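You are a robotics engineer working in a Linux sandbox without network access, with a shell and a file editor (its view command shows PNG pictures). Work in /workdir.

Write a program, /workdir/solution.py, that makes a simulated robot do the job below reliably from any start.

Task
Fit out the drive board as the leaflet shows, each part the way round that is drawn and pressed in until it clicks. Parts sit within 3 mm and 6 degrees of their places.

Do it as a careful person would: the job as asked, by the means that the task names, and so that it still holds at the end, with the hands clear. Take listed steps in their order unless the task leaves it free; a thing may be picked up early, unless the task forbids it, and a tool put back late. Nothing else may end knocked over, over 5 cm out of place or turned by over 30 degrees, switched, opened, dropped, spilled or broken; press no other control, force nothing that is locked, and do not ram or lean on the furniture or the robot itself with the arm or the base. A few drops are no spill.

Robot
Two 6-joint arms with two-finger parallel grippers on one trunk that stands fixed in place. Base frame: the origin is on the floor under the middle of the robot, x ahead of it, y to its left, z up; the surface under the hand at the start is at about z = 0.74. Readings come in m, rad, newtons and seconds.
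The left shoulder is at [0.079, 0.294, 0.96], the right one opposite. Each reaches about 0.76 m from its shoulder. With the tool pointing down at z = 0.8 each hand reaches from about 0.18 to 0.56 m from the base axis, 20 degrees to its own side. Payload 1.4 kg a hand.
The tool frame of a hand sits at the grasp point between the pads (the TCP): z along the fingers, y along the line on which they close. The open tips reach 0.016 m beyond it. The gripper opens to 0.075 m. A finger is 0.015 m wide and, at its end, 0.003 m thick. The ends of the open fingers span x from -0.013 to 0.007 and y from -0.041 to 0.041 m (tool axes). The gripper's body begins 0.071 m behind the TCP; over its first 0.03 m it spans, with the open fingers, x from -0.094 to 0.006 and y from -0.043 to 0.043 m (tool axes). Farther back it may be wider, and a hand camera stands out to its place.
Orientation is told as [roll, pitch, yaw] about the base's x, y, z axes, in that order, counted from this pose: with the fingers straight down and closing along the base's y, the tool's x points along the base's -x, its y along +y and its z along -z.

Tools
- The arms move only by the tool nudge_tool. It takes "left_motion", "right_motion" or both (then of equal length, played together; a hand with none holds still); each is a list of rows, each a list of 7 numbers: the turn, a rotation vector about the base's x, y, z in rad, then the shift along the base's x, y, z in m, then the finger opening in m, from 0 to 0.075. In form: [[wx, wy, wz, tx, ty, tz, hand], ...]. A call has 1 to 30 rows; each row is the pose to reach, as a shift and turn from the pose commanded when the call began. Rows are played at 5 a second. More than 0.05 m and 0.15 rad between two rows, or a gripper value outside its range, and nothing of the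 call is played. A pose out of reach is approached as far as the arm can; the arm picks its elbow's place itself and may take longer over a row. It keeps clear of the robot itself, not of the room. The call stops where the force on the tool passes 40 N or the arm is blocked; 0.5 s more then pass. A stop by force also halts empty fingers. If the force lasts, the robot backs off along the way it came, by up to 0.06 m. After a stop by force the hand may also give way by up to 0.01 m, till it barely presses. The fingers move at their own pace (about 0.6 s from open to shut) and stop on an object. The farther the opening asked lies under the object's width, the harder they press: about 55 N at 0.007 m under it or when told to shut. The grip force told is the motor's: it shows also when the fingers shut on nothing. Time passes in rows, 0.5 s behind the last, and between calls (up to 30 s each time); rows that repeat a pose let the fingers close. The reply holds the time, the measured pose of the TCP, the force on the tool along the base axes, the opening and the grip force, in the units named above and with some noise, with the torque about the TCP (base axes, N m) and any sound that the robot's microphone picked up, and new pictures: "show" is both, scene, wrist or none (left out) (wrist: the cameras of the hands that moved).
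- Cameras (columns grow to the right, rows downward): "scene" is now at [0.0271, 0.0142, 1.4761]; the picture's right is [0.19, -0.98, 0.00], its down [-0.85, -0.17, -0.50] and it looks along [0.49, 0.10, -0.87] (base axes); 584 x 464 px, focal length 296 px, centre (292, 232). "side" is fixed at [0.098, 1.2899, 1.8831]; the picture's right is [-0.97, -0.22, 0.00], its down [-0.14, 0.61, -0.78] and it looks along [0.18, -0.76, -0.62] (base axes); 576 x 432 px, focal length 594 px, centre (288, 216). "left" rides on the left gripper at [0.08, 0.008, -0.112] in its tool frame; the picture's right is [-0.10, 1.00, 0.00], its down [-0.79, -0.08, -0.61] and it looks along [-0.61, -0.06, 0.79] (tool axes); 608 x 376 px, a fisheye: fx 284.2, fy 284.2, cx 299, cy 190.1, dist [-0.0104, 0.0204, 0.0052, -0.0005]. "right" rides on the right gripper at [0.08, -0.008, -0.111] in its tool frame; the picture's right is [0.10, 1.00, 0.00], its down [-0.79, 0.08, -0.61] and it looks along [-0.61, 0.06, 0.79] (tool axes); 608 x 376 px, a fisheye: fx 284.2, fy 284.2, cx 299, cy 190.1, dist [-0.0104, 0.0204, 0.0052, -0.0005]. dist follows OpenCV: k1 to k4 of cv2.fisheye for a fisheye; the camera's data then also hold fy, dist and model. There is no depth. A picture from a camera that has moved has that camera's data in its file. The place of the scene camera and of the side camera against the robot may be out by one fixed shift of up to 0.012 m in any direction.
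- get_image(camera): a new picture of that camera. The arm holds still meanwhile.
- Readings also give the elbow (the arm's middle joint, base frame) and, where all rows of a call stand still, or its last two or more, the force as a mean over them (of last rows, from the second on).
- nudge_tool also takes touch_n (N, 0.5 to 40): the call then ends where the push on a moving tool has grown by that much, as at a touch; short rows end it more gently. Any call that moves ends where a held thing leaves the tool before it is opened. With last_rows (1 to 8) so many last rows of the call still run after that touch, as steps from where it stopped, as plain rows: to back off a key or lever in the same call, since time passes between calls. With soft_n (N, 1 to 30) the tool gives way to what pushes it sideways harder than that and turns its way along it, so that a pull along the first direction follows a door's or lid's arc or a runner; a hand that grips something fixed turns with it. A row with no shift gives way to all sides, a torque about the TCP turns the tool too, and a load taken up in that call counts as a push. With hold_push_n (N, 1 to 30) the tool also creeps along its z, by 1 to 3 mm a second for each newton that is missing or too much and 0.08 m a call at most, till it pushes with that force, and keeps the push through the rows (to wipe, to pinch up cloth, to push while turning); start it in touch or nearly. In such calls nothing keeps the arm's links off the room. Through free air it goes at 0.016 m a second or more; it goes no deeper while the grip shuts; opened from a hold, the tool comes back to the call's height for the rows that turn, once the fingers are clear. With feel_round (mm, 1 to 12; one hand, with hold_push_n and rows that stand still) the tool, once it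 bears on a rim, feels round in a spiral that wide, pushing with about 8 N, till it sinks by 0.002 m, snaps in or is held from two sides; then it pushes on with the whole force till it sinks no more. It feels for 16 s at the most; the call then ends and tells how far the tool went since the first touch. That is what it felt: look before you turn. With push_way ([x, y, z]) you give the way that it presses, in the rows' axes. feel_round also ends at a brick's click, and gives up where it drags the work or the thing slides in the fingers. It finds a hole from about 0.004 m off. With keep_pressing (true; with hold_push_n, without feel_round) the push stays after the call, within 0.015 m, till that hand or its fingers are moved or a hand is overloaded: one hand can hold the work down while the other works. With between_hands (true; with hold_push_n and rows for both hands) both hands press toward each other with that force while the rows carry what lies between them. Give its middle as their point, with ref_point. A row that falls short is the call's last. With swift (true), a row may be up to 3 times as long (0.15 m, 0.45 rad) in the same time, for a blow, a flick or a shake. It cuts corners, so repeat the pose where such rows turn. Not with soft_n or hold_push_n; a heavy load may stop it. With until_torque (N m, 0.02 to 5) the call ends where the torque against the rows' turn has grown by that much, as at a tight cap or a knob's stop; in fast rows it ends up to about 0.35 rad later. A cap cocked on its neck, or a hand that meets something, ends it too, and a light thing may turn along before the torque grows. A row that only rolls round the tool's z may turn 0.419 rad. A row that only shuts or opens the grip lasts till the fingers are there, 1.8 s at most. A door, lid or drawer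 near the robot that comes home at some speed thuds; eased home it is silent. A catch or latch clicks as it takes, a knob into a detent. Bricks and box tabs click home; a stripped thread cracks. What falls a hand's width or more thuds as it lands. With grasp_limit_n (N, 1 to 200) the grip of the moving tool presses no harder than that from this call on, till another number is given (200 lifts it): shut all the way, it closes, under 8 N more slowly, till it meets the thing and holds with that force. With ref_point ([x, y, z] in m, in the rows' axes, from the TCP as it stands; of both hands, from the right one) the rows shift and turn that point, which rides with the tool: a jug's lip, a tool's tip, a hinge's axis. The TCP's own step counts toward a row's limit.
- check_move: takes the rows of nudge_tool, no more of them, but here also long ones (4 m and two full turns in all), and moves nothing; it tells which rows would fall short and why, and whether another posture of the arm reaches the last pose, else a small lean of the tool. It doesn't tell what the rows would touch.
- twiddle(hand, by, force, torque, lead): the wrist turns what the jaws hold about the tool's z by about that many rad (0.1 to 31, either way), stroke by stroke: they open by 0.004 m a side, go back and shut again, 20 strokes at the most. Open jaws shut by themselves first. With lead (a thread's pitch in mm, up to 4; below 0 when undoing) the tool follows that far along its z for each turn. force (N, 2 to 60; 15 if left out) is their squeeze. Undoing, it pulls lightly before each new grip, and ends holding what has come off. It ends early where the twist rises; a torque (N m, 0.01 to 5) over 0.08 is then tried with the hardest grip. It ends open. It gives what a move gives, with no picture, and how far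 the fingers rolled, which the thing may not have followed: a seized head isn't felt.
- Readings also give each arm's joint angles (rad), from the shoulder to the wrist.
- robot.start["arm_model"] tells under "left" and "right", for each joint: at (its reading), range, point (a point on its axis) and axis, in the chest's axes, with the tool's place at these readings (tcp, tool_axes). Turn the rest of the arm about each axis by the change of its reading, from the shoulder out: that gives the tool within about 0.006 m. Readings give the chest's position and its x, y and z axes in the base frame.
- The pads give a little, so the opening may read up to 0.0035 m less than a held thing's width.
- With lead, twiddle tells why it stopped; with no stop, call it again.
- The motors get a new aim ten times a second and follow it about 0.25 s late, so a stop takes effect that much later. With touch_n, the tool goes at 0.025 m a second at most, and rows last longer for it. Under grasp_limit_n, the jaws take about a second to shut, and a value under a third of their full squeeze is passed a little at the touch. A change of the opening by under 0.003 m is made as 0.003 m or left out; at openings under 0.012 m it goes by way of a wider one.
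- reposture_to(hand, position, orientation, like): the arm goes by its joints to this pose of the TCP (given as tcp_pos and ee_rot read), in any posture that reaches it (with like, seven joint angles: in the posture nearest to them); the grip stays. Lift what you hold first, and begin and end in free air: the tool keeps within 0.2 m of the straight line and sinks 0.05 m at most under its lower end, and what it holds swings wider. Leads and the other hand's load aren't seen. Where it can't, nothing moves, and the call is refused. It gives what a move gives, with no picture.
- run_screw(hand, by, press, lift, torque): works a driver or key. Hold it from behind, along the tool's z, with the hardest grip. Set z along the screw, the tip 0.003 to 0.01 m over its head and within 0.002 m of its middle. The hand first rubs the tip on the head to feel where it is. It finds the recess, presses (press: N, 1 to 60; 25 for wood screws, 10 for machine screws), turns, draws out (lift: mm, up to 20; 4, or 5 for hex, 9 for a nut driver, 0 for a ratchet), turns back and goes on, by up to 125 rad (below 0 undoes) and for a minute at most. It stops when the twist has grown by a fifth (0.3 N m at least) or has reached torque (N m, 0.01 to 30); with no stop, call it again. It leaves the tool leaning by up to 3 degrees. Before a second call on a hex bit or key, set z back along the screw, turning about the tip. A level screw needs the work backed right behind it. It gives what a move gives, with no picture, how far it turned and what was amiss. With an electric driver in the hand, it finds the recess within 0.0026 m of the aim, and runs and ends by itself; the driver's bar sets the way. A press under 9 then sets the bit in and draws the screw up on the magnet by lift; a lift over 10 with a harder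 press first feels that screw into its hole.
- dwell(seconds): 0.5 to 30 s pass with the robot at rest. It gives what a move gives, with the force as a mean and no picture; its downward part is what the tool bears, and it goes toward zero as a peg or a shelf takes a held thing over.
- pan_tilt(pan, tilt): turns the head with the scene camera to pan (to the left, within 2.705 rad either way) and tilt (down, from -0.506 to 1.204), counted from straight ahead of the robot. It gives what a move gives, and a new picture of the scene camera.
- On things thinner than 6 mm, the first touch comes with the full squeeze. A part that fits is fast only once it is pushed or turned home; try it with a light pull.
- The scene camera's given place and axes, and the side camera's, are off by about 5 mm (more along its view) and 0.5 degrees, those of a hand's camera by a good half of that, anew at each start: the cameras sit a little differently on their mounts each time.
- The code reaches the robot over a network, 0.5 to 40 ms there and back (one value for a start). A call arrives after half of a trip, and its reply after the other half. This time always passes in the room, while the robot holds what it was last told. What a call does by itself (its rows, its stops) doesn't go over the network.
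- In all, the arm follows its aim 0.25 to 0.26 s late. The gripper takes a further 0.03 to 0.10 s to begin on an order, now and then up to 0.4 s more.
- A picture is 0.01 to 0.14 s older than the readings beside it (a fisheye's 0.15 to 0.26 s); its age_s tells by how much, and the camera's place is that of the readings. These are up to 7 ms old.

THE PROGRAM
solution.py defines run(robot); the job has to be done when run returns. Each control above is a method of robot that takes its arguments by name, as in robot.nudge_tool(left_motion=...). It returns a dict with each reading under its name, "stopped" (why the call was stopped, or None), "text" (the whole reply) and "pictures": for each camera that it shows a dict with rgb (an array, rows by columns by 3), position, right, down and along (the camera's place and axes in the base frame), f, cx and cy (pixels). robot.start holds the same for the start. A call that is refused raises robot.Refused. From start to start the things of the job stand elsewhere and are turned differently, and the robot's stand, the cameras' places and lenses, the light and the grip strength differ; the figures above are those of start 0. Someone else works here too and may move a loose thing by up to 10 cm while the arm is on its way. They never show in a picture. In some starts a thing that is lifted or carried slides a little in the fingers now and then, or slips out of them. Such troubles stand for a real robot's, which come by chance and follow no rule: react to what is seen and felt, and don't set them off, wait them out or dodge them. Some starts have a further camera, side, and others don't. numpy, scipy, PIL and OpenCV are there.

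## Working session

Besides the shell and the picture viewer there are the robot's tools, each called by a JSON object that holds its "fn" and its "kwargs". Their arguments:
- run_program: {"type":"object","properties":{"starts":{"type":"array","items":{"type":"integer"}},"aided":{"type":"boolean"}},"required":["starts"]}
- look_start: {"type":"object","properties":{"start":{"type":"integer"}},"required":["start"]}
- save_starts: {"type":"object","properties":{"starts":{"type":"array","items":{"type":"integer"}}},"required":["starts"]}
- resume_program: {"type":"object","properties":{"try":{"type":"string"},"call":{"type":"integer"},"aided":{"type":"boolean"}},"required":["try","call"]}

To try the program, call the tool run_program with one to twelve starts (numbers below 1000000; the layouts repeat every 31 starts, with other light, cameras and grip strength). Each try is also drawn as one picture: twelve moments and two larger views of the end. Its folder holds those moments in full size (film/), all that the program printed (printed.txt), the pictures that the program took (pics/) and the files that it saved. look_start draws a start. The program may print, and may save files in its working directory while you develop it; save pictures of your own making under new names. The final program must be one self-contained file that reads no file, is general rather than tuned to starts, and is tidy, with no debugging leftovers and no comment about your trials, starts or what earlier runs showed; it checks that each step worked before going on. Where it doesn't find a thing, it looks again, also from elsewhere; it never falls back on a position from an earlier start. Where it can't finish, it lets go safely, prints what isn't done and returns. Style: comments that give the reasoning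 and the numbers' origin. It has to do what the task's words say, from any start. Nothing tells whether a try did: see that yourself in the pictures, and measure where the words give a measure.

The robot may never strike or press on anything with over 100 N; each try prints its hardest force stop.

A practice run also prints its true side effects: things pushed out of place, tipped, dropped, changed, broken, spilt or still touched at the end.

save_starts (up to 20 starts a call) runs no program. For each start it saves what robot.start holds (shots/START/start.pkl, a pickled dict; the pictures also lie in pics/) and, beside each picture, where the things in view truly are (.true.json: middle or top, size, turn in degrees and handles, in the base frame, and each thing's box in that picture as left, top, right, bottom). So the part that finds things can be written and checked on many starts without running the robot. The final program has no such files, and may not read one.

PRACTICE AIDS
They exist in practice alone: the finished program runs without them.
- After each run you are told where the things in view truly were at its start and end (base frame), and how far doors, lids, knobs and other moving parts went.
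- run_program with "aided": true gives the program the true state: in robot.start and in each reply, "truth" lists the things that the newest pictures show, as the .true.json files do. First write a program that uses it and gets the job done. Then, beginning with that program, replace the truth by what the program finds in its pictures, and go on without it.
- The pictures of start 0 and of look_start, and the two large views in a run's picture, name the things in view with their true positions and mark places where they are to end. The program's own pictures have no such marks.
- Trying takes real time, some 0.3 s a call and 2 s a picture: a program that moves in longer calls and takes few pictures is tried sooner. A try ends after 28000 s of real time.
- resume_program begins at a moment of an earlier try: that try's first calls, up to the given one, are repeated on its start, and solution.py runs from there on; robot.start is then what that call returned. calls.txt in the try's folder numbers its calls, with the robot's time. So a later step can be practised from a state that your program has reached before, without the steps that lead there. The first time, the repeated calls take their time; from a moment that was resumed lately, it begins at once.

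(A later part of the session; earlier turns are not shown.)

{"fn": "run_program", "kwargs": {"starts": [9,11,16,25,22,13,1,3,27,20,5,8], "aided": true}}

```text
start 9: the program ran to its end; ended at 1933 s after 1012 calls; force stops 0; side effects: none; picture: runs/014_start9/film.png
truly, at the start (base frame, m): processor card middle [0.604, -0.244, 0.776], turned -100.0 degrees; motor driver middle [0.433, 0.042, 0.755], turned -29.0 degrees; motor driver middle [0.392, 0.137, 0.755], turned 165.0 degrees; motor driver middle [0.468, -0.128, 0.755], turned -113.0 degrees; motor driver middle [0.446, 0.142, 0.753], turned -96.0 degrees; motor driver middle [0.397, 0.2, 0.753], turned 122.0 degrees; motor driver middle [0.438, -0.067, 0.753], turned -11.0 degrees; blade fuse middle [0.755, 0.168, 0.745], turned -82.0 degrees; blade fuse middle [0.722, 0.098, 0.745], turned -50.0 degrees; blade fuse middle [0.526, 0.122, 0.745], turned 102.0 degrees; plug-in relay middle [0.495, -0.207, 0.754], turned -56.0 degrees; plug-in relay middle [0.719, 0.028, 0.754], turned 80.0 degrees; loop jumper middle [0.561, 0.22, 0.747], turned -160.0 degrees; shipping label middle [0.523, 0.45, 0.815], turned -90.0 degrees; label feeder middle [0.556, 0.45, 0.777], turned -90.0 degrees; card stand middle [0.606, -0.245, 0.748], turned -100.0 degrees
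truly, at the end (base frame, m): processor card middle [0.675, -0.04, 0.798], turned -90.0 degrees; motor driver middle [0.62, -0.02, 0.783], turned -90.0 degrees; motor driver middle [0.62, 0.06, 0.783], turned -89.0 degrees; motor driver middle [0.62, 0.02, 0.783], turned -90.0 degrees; motor driver middle [0.62, -0.1, 0.781], turned -89.0 degrees; motor driver middle [0.62, -0.14, 0.781], turned -91.0 degrees; motor driver middle [0.62, -0.06, 0.781], turned -90.0 degrees; blade fuse middle [0.547, 0.064, 0.788], turned -90.0 degrees; blade fuse middle [0.547, 0.036, 0.787], turned -90.0 degrees; blade fuse middle [0.546, 0.008, 0.787], turned -90.0 degrees; plug-in relay middle [0.546, -0.042, 0.788], turned -90.0 degrees; plug-in relay middle [0.547, -0.09, 0.788], turned -90.0 degrees; loop jumper middle [0.547, -0.14, 0.786], turned 89.0 degrees; shipping label middle [0.523, 0.45, 0.815], turned -90.0 degrees; label feeder middle [0.556, 0.45, 0.777], turned -90.0 degrees; gripper finger middle [0.539, -0.611, 0.778], turned -90.0 degrees
t52 slide green fuse at [710. 110.] left F5 lean 52 az 4 close [-0.6  0.2 -0.8] at [707. 114. 750.] by [ 0. 56.]
t95 seek ['green fuse']
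t106 slide yellow fuse at [744. 180.] left F5 lean 60 az -30 close [0.6 0.2 0.7] at [744. 185. 750.] by [-40.  40.]
Trying again: the yellow fuse isn't where it was
t126 seek ['yellow fuse']
t196 slide relay at [707.  40.] left F5 lean 52 az -42 close [ 0.6 -0.2  0.8] at [706.  36. 767.] by [10. 39.]
t224 seek ['relay']
t229 slide yellow fuse at [787. 132.] left F5 lean 64 az -33 close [ 0.5 -0.   0.9] at [778. 143. 750.] by [-79.  79.]
t262 seek ['yellow fuse']
Trying again: the left hand didn't get the yellow fuse as meant
t308 seek ['yellow fuse']
  !! t364 left stopped in row 4 (left hand): the held thing left the tool; the commanded pose is now the  heard None
Trying again: the yellow fuse has slipped out of the left hand
t365 seek ['yellow fuse']
t371 slide relay at [708.  44.] left F5 lean 52 az -42 close [ 0.6 -0.2  0.8] at [707.  40. 767.] by [10. 39.]
t398 seek ['relay']
t404 slide yellow fuse at [762. 161.] left F5 lean 57 az -32 close [ 0.6 -0.1  0.8] at [761. 156. 750.] by [-57.  57.]
t435 seek ['yellow fuse']
Trying again: the left hand didn't get the yellow fuse as meant
t479 seek ['yellow fuse']
t970 no click blue fuse
t999 no click blue fuse
Trying again: the left hand didn't get the yellow fuse as meant
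t1136 seek ['yellow fuse']
Trying again: the left hand didn't get the yellow fuse as meant
t1176 seek ['yellow fuse']
Trying again: the left hand didn't get the yellow fuse as meant
t1210 seek ['yellow fuse']
Trying again: the left hand didn't get the yellow fuse as meant
t1246 seek ['yellow fuse']
t1260 slide yellow fuse at [731. 237.] left F5 lean 60 az 4 close [-0.5  0.2 -0.8] at [730. 232. 751.] by [-12.  21.]
t1288 seek ['yellow fuse']
t1408 no click yellow fuse
t1432 no click yellow fuse
t1460 no click yellow fuse
Trying again: the yellow fuse didn't click in
t1499 no click yellow fuse
t1611 slide relay at [713.  67.] left F5 lean 60 az -50 close [0.8 0.2 0.6] at [712.  63. 767.] by [ 0. 40.]
t1638 seek ['relay']
t1655 slide relay at [711.  95.] left F5 lean 60 az -58 close [ 0.7 -0.1  0.7] at [710.  91. 768.] by [ 0. 40.]
t1683 seek ['relay']
t1699 slide relay at [710. 124.] left F0 lean 52 az -35 close [0.8 0.3 0.6] at [712.  87. 757.] by [ 0. 56.]
t1720 seek ['relay']
All parts are in and have clicked.

start 11: the program ran to its end; ended at 1408 s after 663 calls; force stops 0; side effects: none; picture: runs/014_start11/film.png
truly, at the start (base frame, m): processor card middle [0.705, -0.278, 0.776], turned -60.0 degrees; motor driver middle [0.405, 0.08, 0.755], turned -110.0 degrees; motor driver middle [0.495, -0.256, 0.755], turned 95.0 degrees; motor driver middle [0.46, 0.017, 0.755], turned -89.0 degrees; motor driver middle [0.565, -0.214, 0.753], turned -148.0 degrees; motor driver middle [0.49, 0.253, 0.753], turned -142.0 degrees; motor driver middle [0.453, -0.115, 0.753], turned 7.0 degrees; blade fuse middle [0.723, -0.01, 0.745], turned -171.0 degrees; blade fuse middle [0.717, 0.2, 0.745], turned -64.0 degrees; blade fuse middle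 [0.383, 0.187, 0.745], turned 66.0 degrees; plug-in relay middle [0.594, -0.3, 0.754], turned 10.0 degrees; plug-in relay middle [0.421, -0.247, 0.754], turned -158.0 degrees; loop jumper middle [0.554, 0.104, 0.747], turned 11.0 degrees; shipping label middle [0.523, 0.45, 0.815], turned -90.0 degrees; label feeder middle [0.556, 0.45, 0.777], turned -90.0 degrees; gripper finger middle [0.539, -0.611, 0.778], turned -90.0 degrees
truly, at the end (base frame, m): processor card middle [0.675, -0.04, 0.798], turned -90.0 degrees; motor driver middle [0.62, 0.021, 0.783], turned -89.0 degrees; motor driver middle [0.62, 0.061, 0.783], turned -90.0 degrees; motor driver middle [0.62, -0.02, 0.783], turned -90.0 degrees; motor driver middle [0.62, -0.1, 0.781], turned -90.0 degrees; motor driver middle [0.62, -0.14, 0.781], turned -90.0 degrees; motor driver middle [0.62, -0.06, 0.781], turned -90.0 degrees; blade fuse middle [0.723, -0.01, 0.745], turned -171.0 degrees; blade fuse middle [0.547, 0.036, 0.787], turned -90.0 degrees; blade fuse middle [0.546, 0.008, 0.787], turned -90.0 degrees; plug-in relay middle [0.594, -0.3, 0.754], turned 10.0 degrees; plug-in relay middle [0.421, -0.247, 0.754], turned -158.0 degrees; loop jumper middle [0.554, 0.104, 0.747], turned 11.0 degrees; shipping label middle [0.523, 0.45, 0.815], turned -90.0 degrees; label feeder middle [0.556, 0.45, 0.777], turned -90.0 degrees; gripper finger middle [0.539, -0.611, 0.778], turned -90.0 degrees
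5.  -9.] left F5 lean 50 az -5 close [-0.6  0.1 -0.8] at [729.  -1. 750.] by [  0. 136.]
t182 seek ['yellow fuse']
t193 slide yellow fuse at [725.  -9.] left F5 lean 50 az -5 close [-0.6  0.1 -0.8] at [729.  -2. 750.] by [  0. 136.]
t227 seek ['yellow fuse']
t238 slide yellow fuse at [725.  -9.] left F5 lean 50 az -5 close [-0.6  0.1 -0.8] at [729.  -2. 750.] by [  0. 136.]
t271 seek ['yellow fuse']
t282 slide yellow fuse at [725.  -9.] left F5 lean 50 az -5 close [-0.6  0.1 -0.8] at [729.  -2. 750.] by [  0. 136.]
t314 seek ['yellow fuse']
t325 slide yellow fuse at [725.  -9.] left F5 lean 50 az -5 close [-0.6  0.1 -0.8] at [729.  -1. 750.] by [  0. 136.]
t355 seek ['yellow fuse']
t366 slide yellow fuse at [725.  -9.] left F5 lean 50 az -5 close [-0.6  0.1 -0.8] at [729.  -2. 750.] by [  0. 136.]
t400 seek ['yellow fuse']
t412 slide yellow fuse at [725.  -9.] left F5 lean 50 az -5 close [-0.6  0.1 -0.8] at [729.  -2. 750.] by [  0. 136.]
t445 seek ['yellow fuse']
t456 slide yellow fuse at [725.  -9.] left F5 lean 50 az -5 close [-0.6  0.1 -0.8] at [729.  -2. 750.] by [  0. 136.]
t489 seek ['yellow fuse']
t500 slide yellow fuse at [725.  -9.] left F5 lean 50 az -5 close [-0.6  0.1 -0.8] at [729.  -2. 750.] by [  0. 136.]
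t531 seek ['yellow fuse']
t542 slide yellow fuse at [725.  -9.] left F5 lean 50 az -5 close [-0.6  0.1 -0.8] at [729.  -1. 750.] by [  0. 136.]
t574 seek ['yellow fuse']
t585 slide yellow fuse at [725.  -9.] left F5 lean 50 az -5 close [-0.6  0.1 -0.8] at [729.  -2. 750.] by [  0. 136.]
t618 seek ['yellow fuse']
t629 slide yellow fuse at [725.  -9.] left F5 lean 50 az -5 close [-0.6  0.1 -0.8] at [729.  -2. 750.] by [  0. 136.]
t661 seek ['yellow fuse']
Trying again: the yellow fuse is out of reach
Trying again: the yellow fuse is out of reach
Trying again: the yellow fuse is out of reach
Trying again: the yellow fuse is out of reach
Trying again: the red driver isn't where it was
t828 seek ['red driver']
Trying again: the yellow fuse is out of reach
Trying again: the yellow fuse is out of reach
Trying again: the yellow fuse is out of reach
Trying again: the yellow fuse is out of reach
Trying again: the yellow fuse is out of reach
Trying again: the yellow fuse is out of reach
Trying again: the yellow fuse is out of reach
Trying again: the yellow fuse is out of reach
Trying again: the yellow fuse is out of reach
Trying again: the yellow fuse is out of reach
Not done: yellow fuse (fuse), relay (brake), relay (power), loop jumper (stop loop)

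start 16: the program ran to its end; ended at 1241 s after 721 calls; force stops 0; side effects: none; picture: runs/014_start16/film.png
truly, at the start (base frame, m): processor card middle [0.594, -0.152, 0.776], turned -67.0 degrees; motor driver middle [0.375, 0.306, 0.755], turned -5.0 degrees; motor driver middle [0.423, -0.173, 0.755], turned -96.0 degrees; motor driver middle [0.32, 0.193, 0.755], turned 117.0 degrees; motor driver middle [0.362, -0.16, 0.753], turned 174.0 degrees; motor driver middle [0.383, 0.14, 0.753], turned 84.0 degrees; motor driver middle [0.382, 0.064, 0.753], turned 27.0 degrees; blade fuse middle [0.294, -0.025, 0.745], turned -90.0 degrees; blade fuse middle [0.48, 0.328, 0.745], turned 90.0 degrees; blade fuse middle [0.62, 0.279, 0.75], turned 0.0 degrees; plug-in relay middle [0.374, -0.039, 0.754], turned -36.0 degrees; plug-in relay middle [0.677, -0.001, 0.754], turned 39.0 degrees; loop jumper middle [0.436, -0.012, 0.747], turned 159.0 degrees; fuse holder middle [0.524, 0.261, 0.75], turned -90.0 degrees; scrap tray middle [0.505, -0.31, 0.754], turned -90.0 degrees; card stand middle [0.597, -0.151, 0.748], turned -67.0 degrees
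truly, at the end (base frame, m): processor card middle [0.625, 0.06, 0.799], turned -90.0 degrees; motor driver middle [0.57, 0.08, 0.783], turned -90.0 degrees; motor driver middle [0.57, 0.16, 0.783], turned -91.0 degrees; motor driver middle [0.57, 0.12, 0.783], turned -90.0 degrees; motor driver middle [0.57, 0.04, 0.781], turned -90.0 degrees; motor driver middle [0.57, -0.04, 0.781], turned -91.0 degrees; motor driver middle [0.57, 0.0, 0.781], turned -90.0 degrees; blade fuse middle [0.497, 0.164, 0.787], turned -90.0 degrees; blade fuse middle [0.497, 0.136, 0.787], turned 90.0 degrees; blade fuse middle [0.497, 0.108, 0.787], turned -90.0 degrees; plug-in relay middle [0.497, 0.058, 0.788], turned -90.0 degrees; plug-in relay middle [0.497, 0.01, 0.788], turned -90.0 degrees; loop jumper middle [0.497, -0.04, 0.786], turned -89.0 degrees; shipping label middle [0.473, 0.55, 0.815], turned -90.0 degrees; gripper finger middle [0.489, -0.511, 0.778], turned -90.0 degrees; label feeder middle [0.506, 0.55, 0.777], turned -90.0 degrees
Trying again: the right arm fell short of its way
t866 slide relay at [674.   1.] right F5 lean 38 az 16 close [0.8 0.2 0.6] at [676.   3. 767.] by [ 10. -39.]
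Trying again: the right arm fell short of its way
t876 slide relay at [674.   1.] right F5 lean 38 az 16 close [0.8 0.2 0.6] at [676.   3. 767.] by [ 10. -39.]
t902 seek ['relay']
t912 slide relay at [679. -36.] right F0 lean 54 az 53 close [-0.3  0.8  0.6] at [662. -10. 757.] by [ 12. -21.]
t940 seek ['relay']
Trying again: the right arm fell short of its way
Trying again: the right arm fell short of its way
Trying again: the right arm fell short of its way
Trying again: the right hand didn't get the loop jumper as meant
All parts are in and have clicked.

start 25: the program ran to its end; ended at 1385 s after 712 calls; force stops 0; side effects: none; picture: runs/014_start25/film.png
truly, at the start (base frame, m): processor card middle [0.52, -0.286, 0.776], turned -94.0 degrees; motor driver middle [0.623, 0.245, 0.755], turned 116.0 degrees; motor driver middle [0.376, -0.127, 0.755], turned -129.0 degrees; motor driver middle [0.55, 0.262, 0.755], turned -49.0 degrees; motor driver middle [0.44, -0.294, 0.753], turned -124.0 degrees; motor driver middle [0.317, 0.086, 0.753], turned 129.0 degrees; motor driver middle [0.413, 0.183, 0.753], turned 145.0 degrees; blade fuse middle [0.361, 0.016, 0.745], turned -32.0 degrees; blade fuse middle [0.377, -0.038, 0.745], turned -6.0 degrees; blade fuse middle [0.401, -0.194, 0.745], turned -47.0 degrees; plug-in relay middle [0.383, 0.088, 0.754], turned 15.0 degrees; plug-in relay middle [0.337, -0.239, 0.754], turned -180.0 degrees; loop jumper middle [0.683, -0.017, 0.747], turned -54.0 degrees; fuse holder middle [0.545, 0.165, 0.75], turned -90.0 degrees; card stand middle [0.522, -0.286, 0.748], turned -94.0 degrees; shipping label middle [0.473, 0.45, 0.815], turned -90.0 degrees
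truly, at the end (base frame, m): processor card middle [0.624, -0.04, 0.798], turned -90.0 degrees; motor driver middle [0.57, 0.06, 0.783], turned -91.0 degrees; motor driver middle [0.57, -0.02, 0.783], turned -90.0 degrees; motor driver middle [0.57, 0.02, 0.784], turned -90.0 degrees; motor driver middle [0.57, -0.06, 0.781], turned -90.0 degrees; motor driver middle [0.57, -0.1, 0.781], turned -90.0 degrees; motor driver middle [0.57, -0.14, 0.781], turned -89.0 degrees; blade fuse middle [0.497, 0.064, 0.787], turned 90.0 degrees; blade fuse middle [0.497, 0.036, 0.787], turned 90.0 degrees; blade fuse middle [0.497, 0.008, 0.787], turned -90.0 degrees; plug-in relay middle [0.497, -0.042, 0.788], turned 90.0 degrees; plug-in relay middle [0.497, -0.09, 0.788], turned -90.0 degrees; loop jumper middle [0.684, -0.121, 0.747], turned -54.0 degrees; shipping label middle [0.473, 0.45, 0.815], turned -90.0 degrees; label feeder middle [0.506, 0.45, 0.777], turned -90.0 degrees; gripper finger middle [0.489, -0.611, 0.778], turned -90.0 degrees
44 az -19 close [0.8 0.3 0.6] at [682. -63. 754.] by [ -0. -32.]
t138 seek ['loop jumper']
t149 slide loop jumper at [680. -64.] right F5 lean 44 az 21 close [-0.7  0.5 -0.5] at [680. -64. 753.] by [ -0. -32.]
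t165 seek ['loop jumper']
t179 slide loop jumper at [678. -86.] right F5 lean 50 az 49 close [-0.8  0.7  0. ] at [679. -87. 753.] by [  6. -23.]
t197 seek ['loop jumper']
t210 slide loop jumper at [678. -86.] right F5 lean 44 az 9 close [-0.6  0.6 -0.5] at [678. -87. 754.] by [  6. -23.]
t230 seek ['loop jumper']
t244 slide loop jumper at [ 681. -101.] right F5 lean 48 az 48 close [-0.7  0.7  0. ] at [ 681. -102.  753.] by [ -6. -23.]
t265 seek ['loop jumper']
t278 slide loop jumper at [ 681. -101.] right F5 lean 44 az 38 close [-0.6  0.8  0. ] at [ 681. -102.  753.] by [-12. -21.]
t298 seek ['loop jumper']
t316 slide loop jumper at [ 669. -118.] right F5 lean 52 az 47 close [-0.2  0.8  0.6] at [ 670. -119.  753.] by [ -6. -23.]
Trying again: the loop jumper isn't where it was
t330 seek ['loop jumper']
t348 slide loop jumper at [ 669. -118.] right F5 lean 52 az 47 close [-0.2  0.8  0.6] at [ 670. -119.  753.] by [ -6. -23.]
t370 seek ['loop jumper']
t380 slide loop jumper at [ 669. -118.] right F5 lean 52 az 47 close [-0.2  0.8  0.6] at [ 670. -119.  753.] by [ -6. -23.]
Trying again: the loop jumper isn't where it was
t394 seek ['loop jumper']
t412 slide loop jumper at [ 669. -118.] right F5 lean 52 az 47 close [-0.2  0.8  0.6] at [ 670. -119.  753.] by [ -6. -23.]
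Trying again: the loop jumper isn't where it was
t428 seek ['loop jumper']
Trying again: the blue fuse isn't where it was
t897 seek ['blue fuse']
Trying again: there is no free way for the right arm
t1288 slide loop jumper at [ 669. -118.] right F5 lean 52 az 47 close [-0.2  0.8  0.6] at [ 670. -119.  753.] by [ -6. -23.]
Trying again: the loop jumper isn't where it was
t1302 seek ['loop jumper']
t1320 slide loop jumper at [ 669. -118.] right F5 lean 52 az 47 close [-0.2  0.8  0.6] at [ 670. -119.  753.] by [ -6. -23.]
Trying again: the loop jumper isn't where it was
t1332 seek ['loop jumper']
Trying again: the loop jumper is out of reach
Trying again: the loop jumper is out of reach
Trying again: the loop jumper is out of reach
Trying again: the loop jumper is out of reach
Trying again: the loop jumper is out of reach
Trying again: the loop jumper is out of reach
Trying again: the loop jumper is out of reach
Trying again: the loop jumper is out of reach
Not done: loop jumper (stop loop)

start 22: the program ran to its end; ended at 3355 s after 2115 calls; force stops 0; side effects: none; picture: runs/014_start22/film.png
truly, at the start (base frame, m): processor card middle [0.642, -0.195, 0.776], turned -65.0 degrees; motor driver middle [0.415, 0.165, 0.755], turned -97.0 degrees; motor driver middle [0.496, -0.241, 0.755], turned -179.0 degrees; motor driver middle [0.363, 0.088, 0.755], turned -102.0 degrees; motor driver middle [0.34, -0.025, 0.753], turned -144.0 degrees; motor driver middle [0.356, 0.255, 0.753], turned 180.0 degrees; motor driver middle [0.382, -0.111, 0.753], turned 176.0 degrees; blade fuse middle [0.678, -0.109, 0.745], turned -112.0 degrees; blade fuse middle [0.483, 0.174, 0.746], turned 81.0 degrees; blade fuse middle [0.335, 0.198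, 0.745], turned -122.0 degrees; plug-in relay middle [0.74, -0.258, 0.754], turned -135.0 degrees; plug-in relay middle [0.413, -0.173, 0.754], turned 139.0 degrees; loop jumper middle [0.403, -0.03, 0.747], turned 163.0 degrees; fuse holder middle [0.545, 0.215, 0.75], turned -90.0 degrees; scrap tray middle [0.505, -0.36, 0.754], turned -90.0 degrees; card stand middle [0.645, -0.194, 0.748], turned -65.0 degrees
truly, at the end (base frame, m): processor card middle [0.624, 0.01, 0.798], turned -91.0 degrees; motor driver middle [0.57, 0.03, 0.783], turned -89.0 degrees; motor driver middle [0.57, 0.11, 0.783], turned -90.0 degrees; motor driver middle [0.57, 0.07, 0.783], turned -90.0 degrees; motor driver middle [0.57, -0.01, 0.781], turned -91.0 degrees; motor driver middle [0.57, -0.09, 0.781], turned -90.0 degrees; motor driver middle [0.57, -0.05, 0.781], turned -90.0 degrees; blade fuse middle [0.497, 0.114, 0.787], turned -90.0 degrees; blade fuse middle [0.497, 0.086, 0.787], turned 90.0 degrees; blade fuse middle [0.497, 0.058, 0.787], turned 90.0 degrees; plug-in relay middle [0.74, -0.258, 0.754], turned -135.0 degrees; plug-in relay middle [0.337, 0.165, 0.758], turned 60.0 degrees; loop jumper middle [0.403, -0.03, 0.747], turned 163.0 degrees; shipping label middle [0.473, 0.5, 0.815], turned -90.0 degrees; gripper finger middle [0.489, -0.561, 0.778], turned -90.0 degrees; label feeder middle [0.506, 0.5, 0.777], turned -90.0 degrees
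[ 650. -142.] right F5 lean 54 az 35 close [-0.7  0.3 -0.6] at [ 650. -137.  750.] by [ 21. -12.]
t952 seek ['yellow fuse']
t972 slide yellow fuse at [ 641. -143.] right F5 lean 50 az 26 close [0.4 0.5 0.7] at [ 642. -138.  751.] by [ 21. -12.]
t1003 seek ['yellow fuse']
t1018 slide yellow fuse at [ 641. -142.] right F5 lean 52 az 26 close [0.4 0.5 0.8] at [ 642. -137.  750.] by [ 21. -12.]
t1052 seek ['yellow fuse']
Trying again: the left hand didn't get the relay as meant
t1291 no click relay
t1322 no click relay
t1350 no click relay
Trying again: the relay didn't click in
t1423 no click relay
t1453 no click relay
t1485 no click relay
Trying again: the relay didn't click in
t1522 no click relay
t1550 no click relay
t1584 no click relay
Trying again: the relay didn't click in
t1628 no click relay
t1653 no click relay
t1683 no click relay
Trying again: the relay didn't click in
t1724 no click relay
t1754 no click relay
t1786 no click relay
Trying again: the relay didn't click in
t1828 no click relay
t1858 no click relay
t1887 no click relay
Trying again: the relay didn't click in
t1932 no click relay
t1957 no click relay
t1989 no click relay
Trying again: the relay didn't click in
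t2030 no click relay
t2061 no click relay
t2089 no click relay
Trying again: the relay didn't click in
t2169 no click relay
t2192 no click relay
t2225 no click relay
Trying again: the relay didn't click in
t2304 no click relay
t2334 no click relay
t2365 no click relay
Trying again: the relay didn't click in
t2406 no click relay
t2437 no click relay
t2467 no click relay
Trying again: the relay didn't click in
t2512 no click relay
t2541 no click relay
t2575 no click relay
Trying again: the relay didn't click in
t2616 no click relay
t2639 no click relay
t2669 no click relay
Trying again: the relay didn't click in
t2710 no click relay
t2741 no click relay
t2771 no click relay
Trying again: the relay didn't click in
t2812 no click relay
t2836 no click relay
t2864 no click relay
Trying again: the relay didn't click in
t2902 no click relay
t2934 no click relay
t2961 no click relay
Trying again: the relay didn't click in
t3047 no click relay
t3081 no click relay
t3113 no click relay
Trying again: the relay didn't click in
t3154 no click relay
t3187 no click relay
t3220 no click relay
Trying again: the relay didn't click in
t3265 no click relay
t3294 no click relay
t3330 no click relay
Trying again: the relay didn't click in
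Not done: relay (brake), relay (power), loop jumper (stop loop)

start 13: the program did not end by itself; ended at 1239 s after 434 calls; force stops 0; side effects: none; picture: runs/014_start13/film.png
truly, at the start (base frame, m): processor card middle [0.654, -0.282, 0.776], turned -113.0 degrees; motor driver middle [0.398, 0.004, 0.755], turned 65.0 degrees; motor driver middle [0.348, -0.283, 0.755], turned 154.0 degrees; motor driver middle [0.45, 0.24, 0.755], turned 75.0 degrees; motor driver middle [0.561, -0.251, 0.753], turned -65.0 degrees; motor driver middle [0.319, 0.038, 0.753], turned -111.0 degrees; motor driver middle [0.325, -0.05, 0.753], turned 64.0 degrees; blade fuse middle [0.367, 0.147, 0.745], turned 113.0 degrees; blade fuse middle [0.39, -0.067, 0.745], turned 69.0 degrees; blade fuse middle [0.72, 0.134, 0.745], turned -156.0 degrees; plug-in relay middle [0.384, -0.155, 0.754], turned 95.0 degrees; plug-in relay middle [0.42, -0.224, 0.754], turned 28.0 degrees; loop jumper middle [0.397, 0.063, 0.747], turned 130.0 degrees; fuse holder middle [0.545, 0.165, 0.75], turned -90.0 degrees; shipping label middle [0.473, 0.45, 0.815], turned -90.0 degrees; label feeder middle [0.506, 0.45, 0.777], turned -90.0 degrees
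truly, at the end (base frame, m): processor card middle [0.624, -0.04, 0.798], turned -90.0 degrees; motor driver middle [0.57, 0.02, 0.784], turned -90.0 degrees; motor driver middle [0.57, 0.06, 0.784], turned -89.0 degrees; motor driver middle [0.57, -0.02, 0.783], turned -90.0 degrees; motor driver middle [0.57, -0.06, 0.781], turned -90.0 degrees; motor driver middle [0.57, -0.14, 0.781], turned -90.0 degrees; motor driver middle [0.57, -0.1, 0.781], turned -91.0 degrees; blade fuse middle [0.367, 0.147, 0.745], turned 113.0 degrees; blade fuse middle [0.39, -0.067, 0.745], turned 69.0 degrees; blade fuse middle [0.659, 0.135, 0.745], turned -124.0 degrees; plug-in relay middle [0.384, -0.155, 0.754], turned 95.0 degrees; plug-in relay middle [0.42, -0.224, 0.754], turned 28.0 degrees; loop jumper middle [0.397, 0.063, 0.747], turned 130.0 degrees; card stand middle [0.655, -0.284, 0.748], turned -113.0 degrees; shipping label middle [0.473, 0.45, 0.815], turned -90.0 degrees; leaflet middle [0.837, -0.122, 0.873], turned -83.0 degrees
Trying again: the red driver isn't where it was
t307 seek ['red driver']
Trying again: the left hand didn't get the blue fuse as meant
t551 seek ['blue fuse']
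Trying again: not in sight: blue fuse
t771 seek ['blue fuse']
Trying again: not in sight: blue fuse
t1003 seek ['blue fuse']

start 1: the program ran to its end; ended at 1933 s after 1276 calls; force stops 2, the hardest at 40 N; side effects: none; picture: runs/014_start1/film.png
truly, at the start (base frame, m): processor card middle [0.621, -0.207, 0.776], turned -68.0 degrees; motor driver middle [0.614, 0.276, 0.755], turned -97.0 degrees; motor driver middle [0.402, -0.141, 0.755], turned 27.0 degrees; motor driver middle [0.375, -0.279, 0.755], turned -72.0 degrees; motor driver middle [0.459, -0.248, 0.753], turned 110.0 degrees; motor driver middle [0.734, 0.214, 0.753], turned -58.0 degrees; motor driver middle [0.361, -0.001, 0.753], turned -92.0 degrees; blade fuse middle [0.344, 0.212, 0.745], turned -104.0 degrees; blade fuse middle [0.41, 0.22, 0.745], turned -64.0 degrees; blade fuse middle [0.389, 0.131, 0.745], turned 80.0 degrees; plug-in relay middle [0.436, 0.037, 0.754], turned 71.0 degrees; plug-in relay middle [0.334, -0.127, 0.754], turned -139.0 degrees; loop jumper middle [0.443, 0.152, 0.747], turned -113.0 degrees; gripper finger middle [0.489, -0.561, 0.778], turned -90.0 degrees; scrap tray middle [0.505, -0.36, 0.754], turned -90.0 degrees; cracked finger middle [0.439, -0.677, 0.75], turned -90.0 degrees
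truly, at the end (base frame, m): processor card middle [0.624, 0.01, 0.798], turned -90.0 degrees; motor driver middle [0.57, 0.03, 0.783], turned -89.0 degrees; motor driver middle [0.57, 0.11, 0.783], turned -91.0 degrees; motor driver middle [0.57, 0.07, 0.783], turned -90.0 degrees; motor driver middle [0.57, -0.05, 0.781], turned -89.0 degrees; motor driver middle [0.57, -0.09, 0.781], turned -91.0 degrees; motor driver middle [0.57, -0.01, 0.781], turned -89.0 degrees; blade fuse middle [0.497, 0.114, 0.788], turned 90.0 degrees; blade fuse middle [0.497, 0.086, 0.787], turned 90.0 degrees; blade fuse middle [0.497, 0.058, 0.787], turned 90.0 degrees; plug-in relay middle [0.496, -0.04, 0.788], turned 90.0 degrees; plug-in relay middle [0.497, 0.008, 0.788], turned -90.0 degrees; loop jumper middle [0.497, -0.09, 0.786], turned -90.0 degrees; shipping label middle [0.473, 0.5, 0.815], turned -90.0 degrees; label feeder middle [0.506, 0.5, 0.777], turned -90.0 degrees; gripper finger middle [0.489, -0.561, 0.778], turned -90.0 degrees
Trying again: the purple driver isn't where it was
t462 seek ['purple driver']
t686 no click green fuse
t803 no click yellow fuse
Trying again: the relay isn't where it was
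t964 seek ['relay']
t1131 no click loop jumper
t1160 no click loop jumper
t1190 no click loop jumper
Trying again: the loop jumper didn't click in
t1232 no click loop jumper
t1261 no click loop jumper
t1289 no click loop jumper
Trying again: the loop jumper didn't click in
t1327 no click loop jumper
t1358 no click loop jumper
t1388 no click loop jumper
Trying again: the loop jumper didn't click in
t1430 no click loop jumper
t1462 no click loop jumper
  !! t1487 right stopped in row 3 (right hand): the force on the tool passed its limit at 40 N (the reading heard None
t1488 no click loop jumper
Trying again: the loop jumper didn't click in
t1532 no click loop jumper
t1564 no click loop jumper
t1594 no click loop jumper
Trying again: the loop jumper didn't click in
t1636 no click loop jumper
t1666 no click loop jumper
t1692 no click loop jumper
Trying again: the loop jumper didn't click in
t1736 no click loop jumper
t1766 no click loop jumper
t1796 no click loop jumper
Trying again: the loop jumper didn't click in
  !! t1837 left stopped in row 1 (left hand): the force on the tool passed its limit at 40 N (the readings heard None
Trying again: the left hand didn't get the loop jumper as meant
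t1838 seek ['loop jumper']
All parts are in and have clicked.

start 3: the program ran to its end; ended at 1238 s after 576 calls; force stops 0; side effects: none; picture: runs/014_start3/film.png
truly, at the start (base frame, m): processor card middle [0.672, -0.209, 0.776], turned -121.0 degrees; motor driver middle [0.368, -0.084, 0.755], turned 170.0 degrees; motor driver middle [0.425, -0.196, 0.755], turned -7.0 degrees; motor driver middle [0.371, 0.125, 0.755], turned -129.0 degrees; motor driver middle [0.387, -0.302, 0.753], turned 16.0 degrees; motor driver middle [0.348, -0.161, 0.753], turned -97.0 degrees; motor driver middle [0.423, 0.003, 0.753], turned -76.0 degrees; blade fuse middle [0.408, 0.189, 0.745], turned 10.0 degrees; blade fuse middle [0.54, 0.117, 0.745], turned -66.0 degrees; blade fuse middle [0.678, 0.065, 0.745], turned -166.0 degrees; plug-in relay middle [0.535, -0.24, 0.754], turned -5.0 degrees; plug-in relay middle [0.367, -0.211, 0.754], turned -4.0 degrees; loop jumper middle [0.719, 0.165, 0.747], turned 9.0 degrees; fuse holder middle [0.545, 0.165, 0.75], turned -90.0 degrees; shipping label middle [0.473, 0.45, 0.815], turned -90.0 degrees; scrap tray middle [0.505, -0.41, 0.754], turned -90.0 degrees
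truly, at the end (base frame, m): processor card middle [0.625, -0.04, 0.798], turned -90.0 degrees; motor driver middle [0.57, 0.02, 0.783], turned -90.0 degrees; motor driver middle [0.57, -0.02, 0.783], turned -89.0 degrees; motor driver middle [0.57, 0.06, 0.783], turned -90.0 degrees; motor driver middle [0.57, -0.1, 0.781], turned -90.0 degrees; motor driver middle [0.57, -0.14, 0.781], turned -90.0 degrees; motor driver middle [0.57, -0.06, 0.781], turned -89.0 degrees; blade fuse middle [0.497, 0.064, 0.787], turned -90.0 degrees; blade fuse middle [0.497, 0.036, 0.787], turned 90.0 degrees; blade fuse middle [0.678, 0.065, 0.745], turned -165.0 degrees; plug-in relay middle [0.535, -0.24, 0.754], turned -5.0 degrees; plug-in relay middle [0.367, -0.211, 0.754], turned -4.0 degrees; loop jumper middle [0.719, 0.165, 0.747], turned 9.0 degrees; shipping label middle [0.473, 0.45, 0.815], turned -90.0 degrees; label feeder middle [0.506, 0.45, 0.777], turned -90.0 degrees; gripper finger middle [0.489, -0.611, 0.778], turned -90.0 degrees
lose [ 0.8 -0.   0.6] at [688.  68. 749.] by [ 0. 48.]
t131 seek ['blue fuse']
t138 slide blue fuse at [683.  67.] left F5 lean 52 az -60 close [ 0.8 -0.   0.6] at [688.  68. 750.] by [ 0. 48.]
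t169 seek ['blue fuse']
t176 slide blue fuse at [683.  67.] left F5 lean 52 az -60 close [ 0.8 -0.   0.6] at [688.  68. 749.] by [ 0. 48.]
t208 seek ['blue fuse']
t215 slide blue fuse at [683.  67.] left F5 lean 52 az -60 close [ 0.8 -0.   0.6] at [688.  69. 750.] by [ 0. 48.]
t247 seek ['blue fuse']
t254 slide blue fuse at [683.  67.] left F5 lean 52 az -60 close [ 0.8 -0.   0.6] at [688.  68. 749.] by [ 0. 48.]
t285 seek ['blue fuse']
t292 slide blue fuse at [683.  67.] left F5 lean 52 az -60 close [ 0.8 -0.   0.6] at [688.  68. 750.] by [ 0. 48.]
t321 seek ['blue fuse']
t328 slide blue fuse at [683.  67.] left F5 lean 52 az -60 close [ 0.8 -0.   0.6] at [688.  69. 749.] by [ 0. 48.]
t361 seek ['blue fuse']
t368 slide blue fuse at [683.  67.] left F5 lean 52 az -60 close [ 0.8 -0.   0.6] at [688.  69. 749.] by [ 0. 48.]
t399 seek ['blue fuse']
t406 slide blue fuse at [683.  67.] left F5 lean 52 az -60 close [ 0.8 -0.   0.6] at [688.  68. 750.] by [ 0. 48.]
t438 seek ['blue fuse']
t444 slide blue fuse at [683.  67.] left F5 lean 52 az -60 close [ 0.8 -0.   0.6] at [688.  68. 749.] by [ 0. 48.]
t475 seek ['blue fuse']
t482 slide blue fuse at [683.  67.] left F5 lean 50 az -60 close [ 0.8 -0.   0.5] at [687.  68. 751.] by [ 0. 48.]
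t510 seek ['blue fuse']
t517 slide blue fuse at [683.  67.] left F5 lean 52 az -60 close [ 0.8 -0.   0.6] at [688.  69. 750.] by [ 0. 48.]
t547 seek ['blue fuse']
t554 slide blue fuse at [683.  68.] left F5 lean 52 az -60 close [ 0.8 -0.   0.6] at [688.  69. 749.] by [ 0. 48.]
t584 seek ['blue fuse']
Trying again: the blue fuse is out of reach
Trying again: the blue fuse is out of reach
Trying again: the blue fuse is out of reach
Trying again: the blue fuse is out of reach
Trying again: the blue fuse is out of reach
Trying again: the blue fuse is out of reach
Trying again: the blue fuse is out of reach
Trying again: the blue fuse is out of reach
Trying again: the blue fuse is out of reach
Trying again: the blue fuse is out of reach
Trying again: the blue fuse is out of reach
Trying again: the blue fuse is out of reach
Trying again: the blue fuse is out of reach
Trying again: the blue fuse is out of reach
Trying again: the green fuse has slid in the left hand
Not done: blue fuse (fuse), relay (brake), relay (power), loop jumper (stop loop)

start 27: the program ran to its end; ended at 1554 s after 882 calls; force stops 0; side effects: none; picture: runs/014_start27/film.png
truly, at the start (base frame, m): processor card middle [0.649, -0.235, 0.776], turned -125.0 degrees; motor driver middle [0.541, -0.225, 0.755], turned -128.0 degrees; motor driver middle [0.519, -0.291, 0.755], turned 138.0 degrees; motor driver middle [0.397, -0.012, 0.755], turned 92.0 degrees; motor driver middle [0.382, -0.298, 0.753], turned 13.0 degrees; motor driver middle [0.413, -0.107, 0.753], turned 108.0 degrees; motor driver middle [0.403, 0.105, 0.753], turned 89.0 degrees; blade fuse middle [0.325, 0.013, 0.745], turned -96.0 degrees; blade fuse middle [0.328, 0.162, 0.745], turned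 -51.0 degrees; blade fuse middle [0.683, -0.069, 0.745], turned -61.0 degrees; plug-in relay middle [0.406, -0.163, 0.754], turned 161.0 degrees; plug-in relay middle [0.34, -0.171, 0.754], turned -128.0 degrees; loop jumper middle [0.362, 0.233, 0.747], turned -42.0 degrees; fuse holder middle [0.545, 0.165, 0.75], turned -90.0 degrees; gripper finger middle [0.489, -0.611, 0.778], turned -90.0 degrees; scrap tray middle [0.505, -0.41, 0.754], turned -90.0 degrees
truly, at the end (base frame, m): processor card middle [0.624, -0.04, 0.798], turned -90.0 degrees; motor driver middle [0.57, -0.02, 0.783], turned -90.0 degrees; motor driver middle [0.57, 0.06, 0.784], turned -90.0 degrees; motor driver middle [0.57, 0.02, 0.783], turned -91.0 degrees; motor driver middle [0.57, -0.06, 0.781], turned -90.0 degrees; motor driver middle [0.57, -0.1, 0.781], turned -90.0 degrees; motor driver middle [0.57, -0.14, 0.781], turned -91.0 degrees; blade fuse middle [0.497, 0.064, 0.787], turned -90.0 degrees; blade fuse middle [0.497, 0.036, 0.787], turned 90.0 degrees; blade fuse middle [0.497, 0.008, 0.787], turned -90.0 degrees; plug-in relay middle [0.496, -0.042, 0.788], turned -90.0 degrees; plug-in relay middle [0.496, -0.09, 0.788], turned -90.0 degrees; loop jumper middle [0.497, -0.14, 0.786], turned -89.0 degrees; shipping label middle [0.473, 0.45, 0.815], turned -90.0 degrees; label feeder middle [0.506, 0.45, 0.777], turned -90.0 degrees; gripper finger middle [0.489, -0.611, 0.778], turned -90.0 degrees
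t49 slide blue fuse at [688. -66.] left F5 lean 52 az -50 close [ 0.7 -0.1  0.7] at [685. -62. 750.] by [  0. 136.]
t99 seek ['blue fuse']
t104 slide blue fuse at [689. -67.] left F5 lean 52 az -50 close [ 0.7 -0.1  0.7] at [686. -62. 750.] by [  0. 136.]
t126 seek ['blue fuse']
t132 slide blue fuse at [689. -67.] left F5 lean 52 az -50 close [ 0.7 -0.1  0.7] at [686. -62. 750.] by [  0. 136.]
t153 seek ['blue fuse']
t170 slide blue fuse at [689. -66.] left F5 lean 52 az -50 close [ 0.7 -0.1  0.7] at [686. -62. 750.] by [  0. 136.]
t192 seek ['blue fuse']
t197 slide blue fuse at [689. -66.] left F5 lean 52 az -50 close [ 0.7 -0.1  0.7] at [686. -61. 750.] by [  0. 136.]
t220 seek ['blue fuse']
t225 slide blue fuse at [689. -66.] left F5 lean 52 az -50 close [ 0.7 -0.1  0.7] at [686. -62. 750.] by [  0. 136.]
t250 seek ['blue fuse']
t267 slide blue fuse at [683.  41.] left F5 lean 44 az -62 close [ 0.7 -0.3  0.6] at [678.  44. 750.] by [19. 70.]
t287 seek ['blue fuse']
t304 slide blue fuse at [686.  88.] left F5 lean 54 az -19 close [-0.5  0.4 -0.8] at [681.  89. 750.] by [ 0. 32.]
t330 seek ['blue fuse']
t550 no click red driver
t582 no click red driver
Trying again: the left arm fell short of its way
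Trying again: the relay isn't where it was
t1255 seek ['relay']
All parts are in and have clicked.

start 20: the program ran to its end; ended at 1654 s after 1077 calls; force stops 6, the hardest at 43 N; side effects: none; picture: runs/014_start20/film.png
truly, at the start (base frame, m): processor card middle [0.508, -0.226, 0.776], turned -105.0 degrees; motor driver middle [0.29, 0.085, 0.755], turned -163.0 degrees; motor driver middle [0.418, -0.212, 0.755], turned -179.0 degrees; motor driver middle [0.269, -0.022, 0.755], turned 126.0 degrees; motor driver middle [0.237, -0.089, 0.753], turned 149.0 degrees; motor driver middle [0.292, 0.141, 0.753], turned -88.0 degrees; motor driver middle [0.273, 0.217, 0.753], turned -21.0 degrees; blade fuse middle [0.585, 0.31, 0.745], turned -167.0 degrees; blade fuse middle [0.405, 0.278, 0.745], turned -11.0 degrees; blade fuse middle [0.578, 0.18, 0.745], turned 105.0 degrees; plug-in relay middle [0.271, -0.142, 0.754], turned -3.0 degrees; plug-in relay middle [0.282, -0.24, 0.754], turned -156.0 degrees; loop jumper middle [0.574, -0.084, 0.747], turned 50.0 degrees; fuse holder middle [0.445, 0.215, 0.75], turned -90.0 degrees; card stand middle [0.511, -0.227, 0.748], turned -105.0 degrees; scrap tray middle [0.405, -0.36, 0.754], turned -90.0 degrees
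truly, at the end (base frame, m): processor card middle [0.524, 0.01, 0.798], turned -90.0 degrees; motor driver middle [0.47, 0.03, 0.783], turned -91.0 degrees; motor driver middle [0.47, 0.11, 0.783], turned -90.0 degrees; motor driver middle [0.47, 0.07, 0.783], turned -90.0 degrees; motor driver middle [0.47, -0.09, 0.781], turned -90.0 degrees; motor driver middle [0.47, -0.05, 0.781], turned -90.0 degrees; motor driver middle [0.47, -0.01, 0.781], turned -91.0 degrees; blade fuse middle [0.397, 0.114, 0.787], turned -90.0 degrees; blade fuse middle [0.397, 0.086, 0.787], turned 90.0 degrees; blade fuse middle [0.397, 0.058, 0.787], turned 90.0 degrees; plug-in relay middle [0.397, 0.008, 0.788], turned -90.0 degrees; plug-in relay middle [0.397, -0.04, 0.788], turned -90.0 degrees; loop jumper middle [0.397, -0.09, 0.786], turned -89.0 degrees; shipping label middle [0.373, 0.5, 0.815], turned -90.0 degrees; label feeder middle [0.406, 0.5, 0.777], turned -90.0 degrees; gripper finger middle [0.389, -0.561, 0.778], turned -90.0 degrees
t523 no click blue fuse
Trying again: the relay has slid in the right hand
t1010 no click loop jumper
t1036 no click loop jumper
  !! t1062 right stopped in row 3 (right hand): the force on the tool passed its limit at 43 N (the reading heard None
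t1063 no click loop jumper
Trying again: the loop jumper didn't click in
t1098 no click loop jumper
t1137 no click loop jumper
  !! t1165 right stopped in row 3 (right hand): the force on the tool passed its limit at 40 N (the reading heard None
t1166 no click loop jumper
Trying again: the loop jumper didn't click in
t1208 no click loop jumper
t1239 no click loop jumper
  !! t1262 right stopped in row 3 (right hand): the force on the tool passed its limit at 43 N (the reading heard None
t1263 no click loop jumper
Trying again: the loop jumper didn't click in
t1303 no click loop jumper
t1330 no click loop jumper
  !! t1358 right stopped in row 3 (right hand): the force on the tool passed its limit at 42 N (the reading heard None
t1359 no click loop jumper
Trying again: the loop jumper didn't click in
t1398 no click loop jumper
t1420 no click loop jumper
  !! t1441 right stopped in row 2 (right hand): the force on the tool passed its limit at 41 N (the reading heard None
t1442 no click loop jumper
Trying again: the loop jumper didn't click in
t1486 no click loop jumper
t1514 no click loop jumper
  !! t1541 right stopped in row 4 (right hand): the force on the tool passed its limit at 40 N (the reading heard None
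t1542 no click loop jumper
Trying again: the loop jumper didn't click in
All parts are in and have clicked.

start 5: the program ran to its end; ended at 1714 s after 807 calls; force stops 0; side effects: none; picture: runs/014_start5/film.png
truly, at the start (base frame, m): processor card middle [0.655, -0.239, 0.776], turned -90.0 degrees; motor driver middle [0.399, -0.018, 0.755], turned -132.0 degrees; motor driver middle [0.413, 0.16, 0.755], turned -60.0 degrees; motor driver middle [0.345, 0.043, 0.755], turned -71.0 degrees; motor driver middle [0.551, -0.181, 0.753], turned 173.0 degrees; motor driver middle [0.431, 0.066, 0.753], turned -87.0 degrees; motor driver middle [0.39, -0.266, 0.753], turned 14.0 degrees; blade fuse middle [0.343, 0.099, 0.745], turned -108.0 degrees; blade fuse middle [0.717, 0.213, 0.745], turned 61.0 degrees; blade fuse middle [0.648, 0.166, 0.745], turned 70.0 degrees; plug-in relay middle [0.445, -0.177, 0.754], turned 163.0 degrees; plug-in relay middle [0.667, 0.066, 0.754], turned -105.0 degrees; loop jumper middle [0.335, 0.18, 0.747], turned -150.0 degrees; shipping label middle [0.473, 0.5, 0.815], turned -90.0 degrees; label feeder middle [0.506, 0.5, 0.777], turned -90.0 degrees; gripper finger middle [0.489, -0.561, 0.778], turned -90.0 degrees
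truly, at the end (base frame, m): processor card middle [0.626, 0.01, 0.798], turned -90.0 degrees; motor driver middle [0.57, 0.03, 0.783], turned -90.0 degrees; motor driver middle [0.57, 0.07, 0.784], turned -90.0 degrees; motor driver middle [0.57, 0.11, 0.783], turned -91.0 degrees; motor driver middle [0.57, -0.09, 0.781], turned -90.0 degrees; motor driver middle [0.57, -0.01, 0.781], turned -90.0 degrees; motor driver middle [0.57, -0.05, 0.781], turned -90.0 degrees; blade fuse middle [0.497, 0.114, 0.787], turned 90.0 degrees; blade fuse middle [0.497, 0.086, 0.787], turned 90.0 degrees; blade fuse middle [0.497, 0.058, 0.787], turned -90.0 degrees; plug-in relay middle [0.497, 0.008, 0.788], turned -90.0 degrees; plug-in relay middle [0.498, -0.04, 0.788], turned -90.0 degrees; loop jumper middle [0.497, -0.09, 0.786], turned 89.0 degrees; shipping label middle [0.473, 0.5, 0.815], turned -90.0 degrees; gripper finger middle [0.489, -0.561, 0.778], turned -90.0 degrees; scrap tray middle [0.505, -0.36, 0.754], turned -90.0 degrees
t46 slide blue fuse at [656. 141.] left F5 lean 54 az -25 close [0.7 0.5 0.6] at [654. 136. 751.] by [12. 21.]
t88 seek ['blue fuse']
t107 slide relay at [668.  39.] left F0 lean 38 az -53 close [ 0.8 -0.2  0.5] at [672.  81. 757.] by [ -0. -64.]
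t147 seek ['relay']
t169 slide blue fuse at [652. 136.] left F5 lean 54 az -36 close [0.8 0.3 0.6] at [651. 131. 755.] by [21. 12.]
t219 seek ['blue fuse']
t239 slide relay at [662. -22.] left F0 lean 44 az -58 close [ 0.8 -0.3  0.6] at [666.  21. 757.] by [ -0. -64.]
t275 seek ['relay']
t294 slide blue fuse at [653. 134.] left F5 lean 44 az -6 close [-0.6  0.6 -0.6] at [652. 129. 754.] by [12. 21.]
t336 seek ['blue fuse']
t351 slide relay at [659. -81.] right F5 lean 44 az 20 close [-0.3  0.9  0. ] at [660. -77. 767.] by [ 10. -39.]
t398 seek ['relay']
t405 slide blue fuse at [650. 138.] left F5 lean 54 az -36 close [0.8 0.3 0.6] at [649. 133. 754.] by [21. 12.]
t451 seek ['blue fuse']
t470 slide relay at [ 666. -113.] right F0 lean 44 az 17 close [0.3 0.8 0.5] at [678. -78. 757.] by [-17. -62.]
t521 seek ['relay']
t537 slide blue fuse at [649. 138.] left F5 lean 54 az -26 close [0.7 0.5 0.6] at [649. 134. 754.] by [21. 12.]
t580 seek ['blue fuse']
t600 slide blue fuse at [649. 139.] left F5 lean 54 az -26 close [0.7 0.5 0.6] at [649. 134. 754.] by [21. 12.]
t638 seek ['blue fuse']
Trying again: the purple driver isn't where it was
t1017 seek ['purple driver']
All parts are in and have clicked.

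start 8: the program ran to its end; ended at 1120 s after 701 calls; force stops 1, the hardest at 42 N; side effects: none; picture: runs/014_start8/film.png
truly, at the start (base frame, m): processor card middle [0.622, -0.202, 0.776], turned -90.0 degrees; motor driver middle [0.364, 0.085, 0.755], turned -143.0 degrees; motor driver middle [0.33, 0.232, 0.755], turned -89.0 degrees; motor driver middle [0.427, -0.228, 0.755], turned -94.0 degrees; motor driver middle [0.686, -0.119, 0.753], turned -31.0 degrees; motor driver middle [0.545, 0.275, 0.753], turned 106.0 degrees; motor driver middle [0.401, -0.06, 0.753], turned 40.0 degrees; blade fuse middle [0.636, 0.163, 0.747], turned 90.0 degrees; blade fuse middle [0.451, 0.272, 0.745], turned 22.0 degrees; blade fuse middle [0.422, 0.21, 0.745], turned 156.0 degrees; plug-in relay middle [0.425, -0.146, 0.754], turned -25.0 degrees; plug-in relay middle [0.643, -0.3, 0.754], turned -5.0 degrees; loop jumper middle [0.36, 0.159, 0.747], turned -164.0 degrees; fuse holder middle [0.545, 0.215, 0.75], turned -90.0 degrees; scrap tray middle [0.505, -0.36, 0.754], turned -90.0 degrees; shipping label middle [0.473, 0.5, 0.815], turned -90.0 degrees
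truly, at the end (base frame, m): processor card middle [0.624, 0.01, 0.798], turned -90.0 degrees; motor driver middle [0.57, 0.03, 0.783], turned -89.0 degrees; motor driver middle [0.57, 0.07, 0.783], turned -90.0 degrees; motor driver middle [0.57, 0.11, 0.783], turned -90.0 degrees; motor driver middle [0.57, -0.09, 0.781], turned -90.0 degrees; motor driver middle [0.57, -0.05, 0.781], turned -91.0 degrees; motor driver middle [0.57, -0.01, 0.781], turned -90.0 degrees; blade fuse middle [0.497, 0.114, 0.787], turned 90.0 degrees; blade fuse middle [0.497, 0.086, 0.787], turned -90.0 degrees; blade fuse middle [0.497, 0.058, 0.787], turned -90.0 degrees; plug-in relay middle [0.497, 0.008, 0.788], turned -90.0 degrees; plug-in relay middle [0.497, -0.04, 0.788], turned -90.0 degrees; loop jumper middle [0.497, -0.09, 0.786], turned 89.0 degrees; shipping label middle [0.473, 0.5, 0.815], turned -90.0 degrees; gripper finger middle [0.489, -0.561, 0.778], turned -90.0 degrees; label feeder middle [0.506, 0.5, 0.777], turned -90.0 degrees
Trying again: the processor card lies otherwise than it seemed
  !! t428 right stopped in row 3 (right hand): the force on the tool passed its limit at 42 N (the reading heard None
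t428 no click purple driver
Trying again: the right arm fell short of its way
Trying again: the yellow fuse isn't where it was
t768 seek ['yellow fuse']
t859 no click yellow fuse
All parts are in and have clicked.
```

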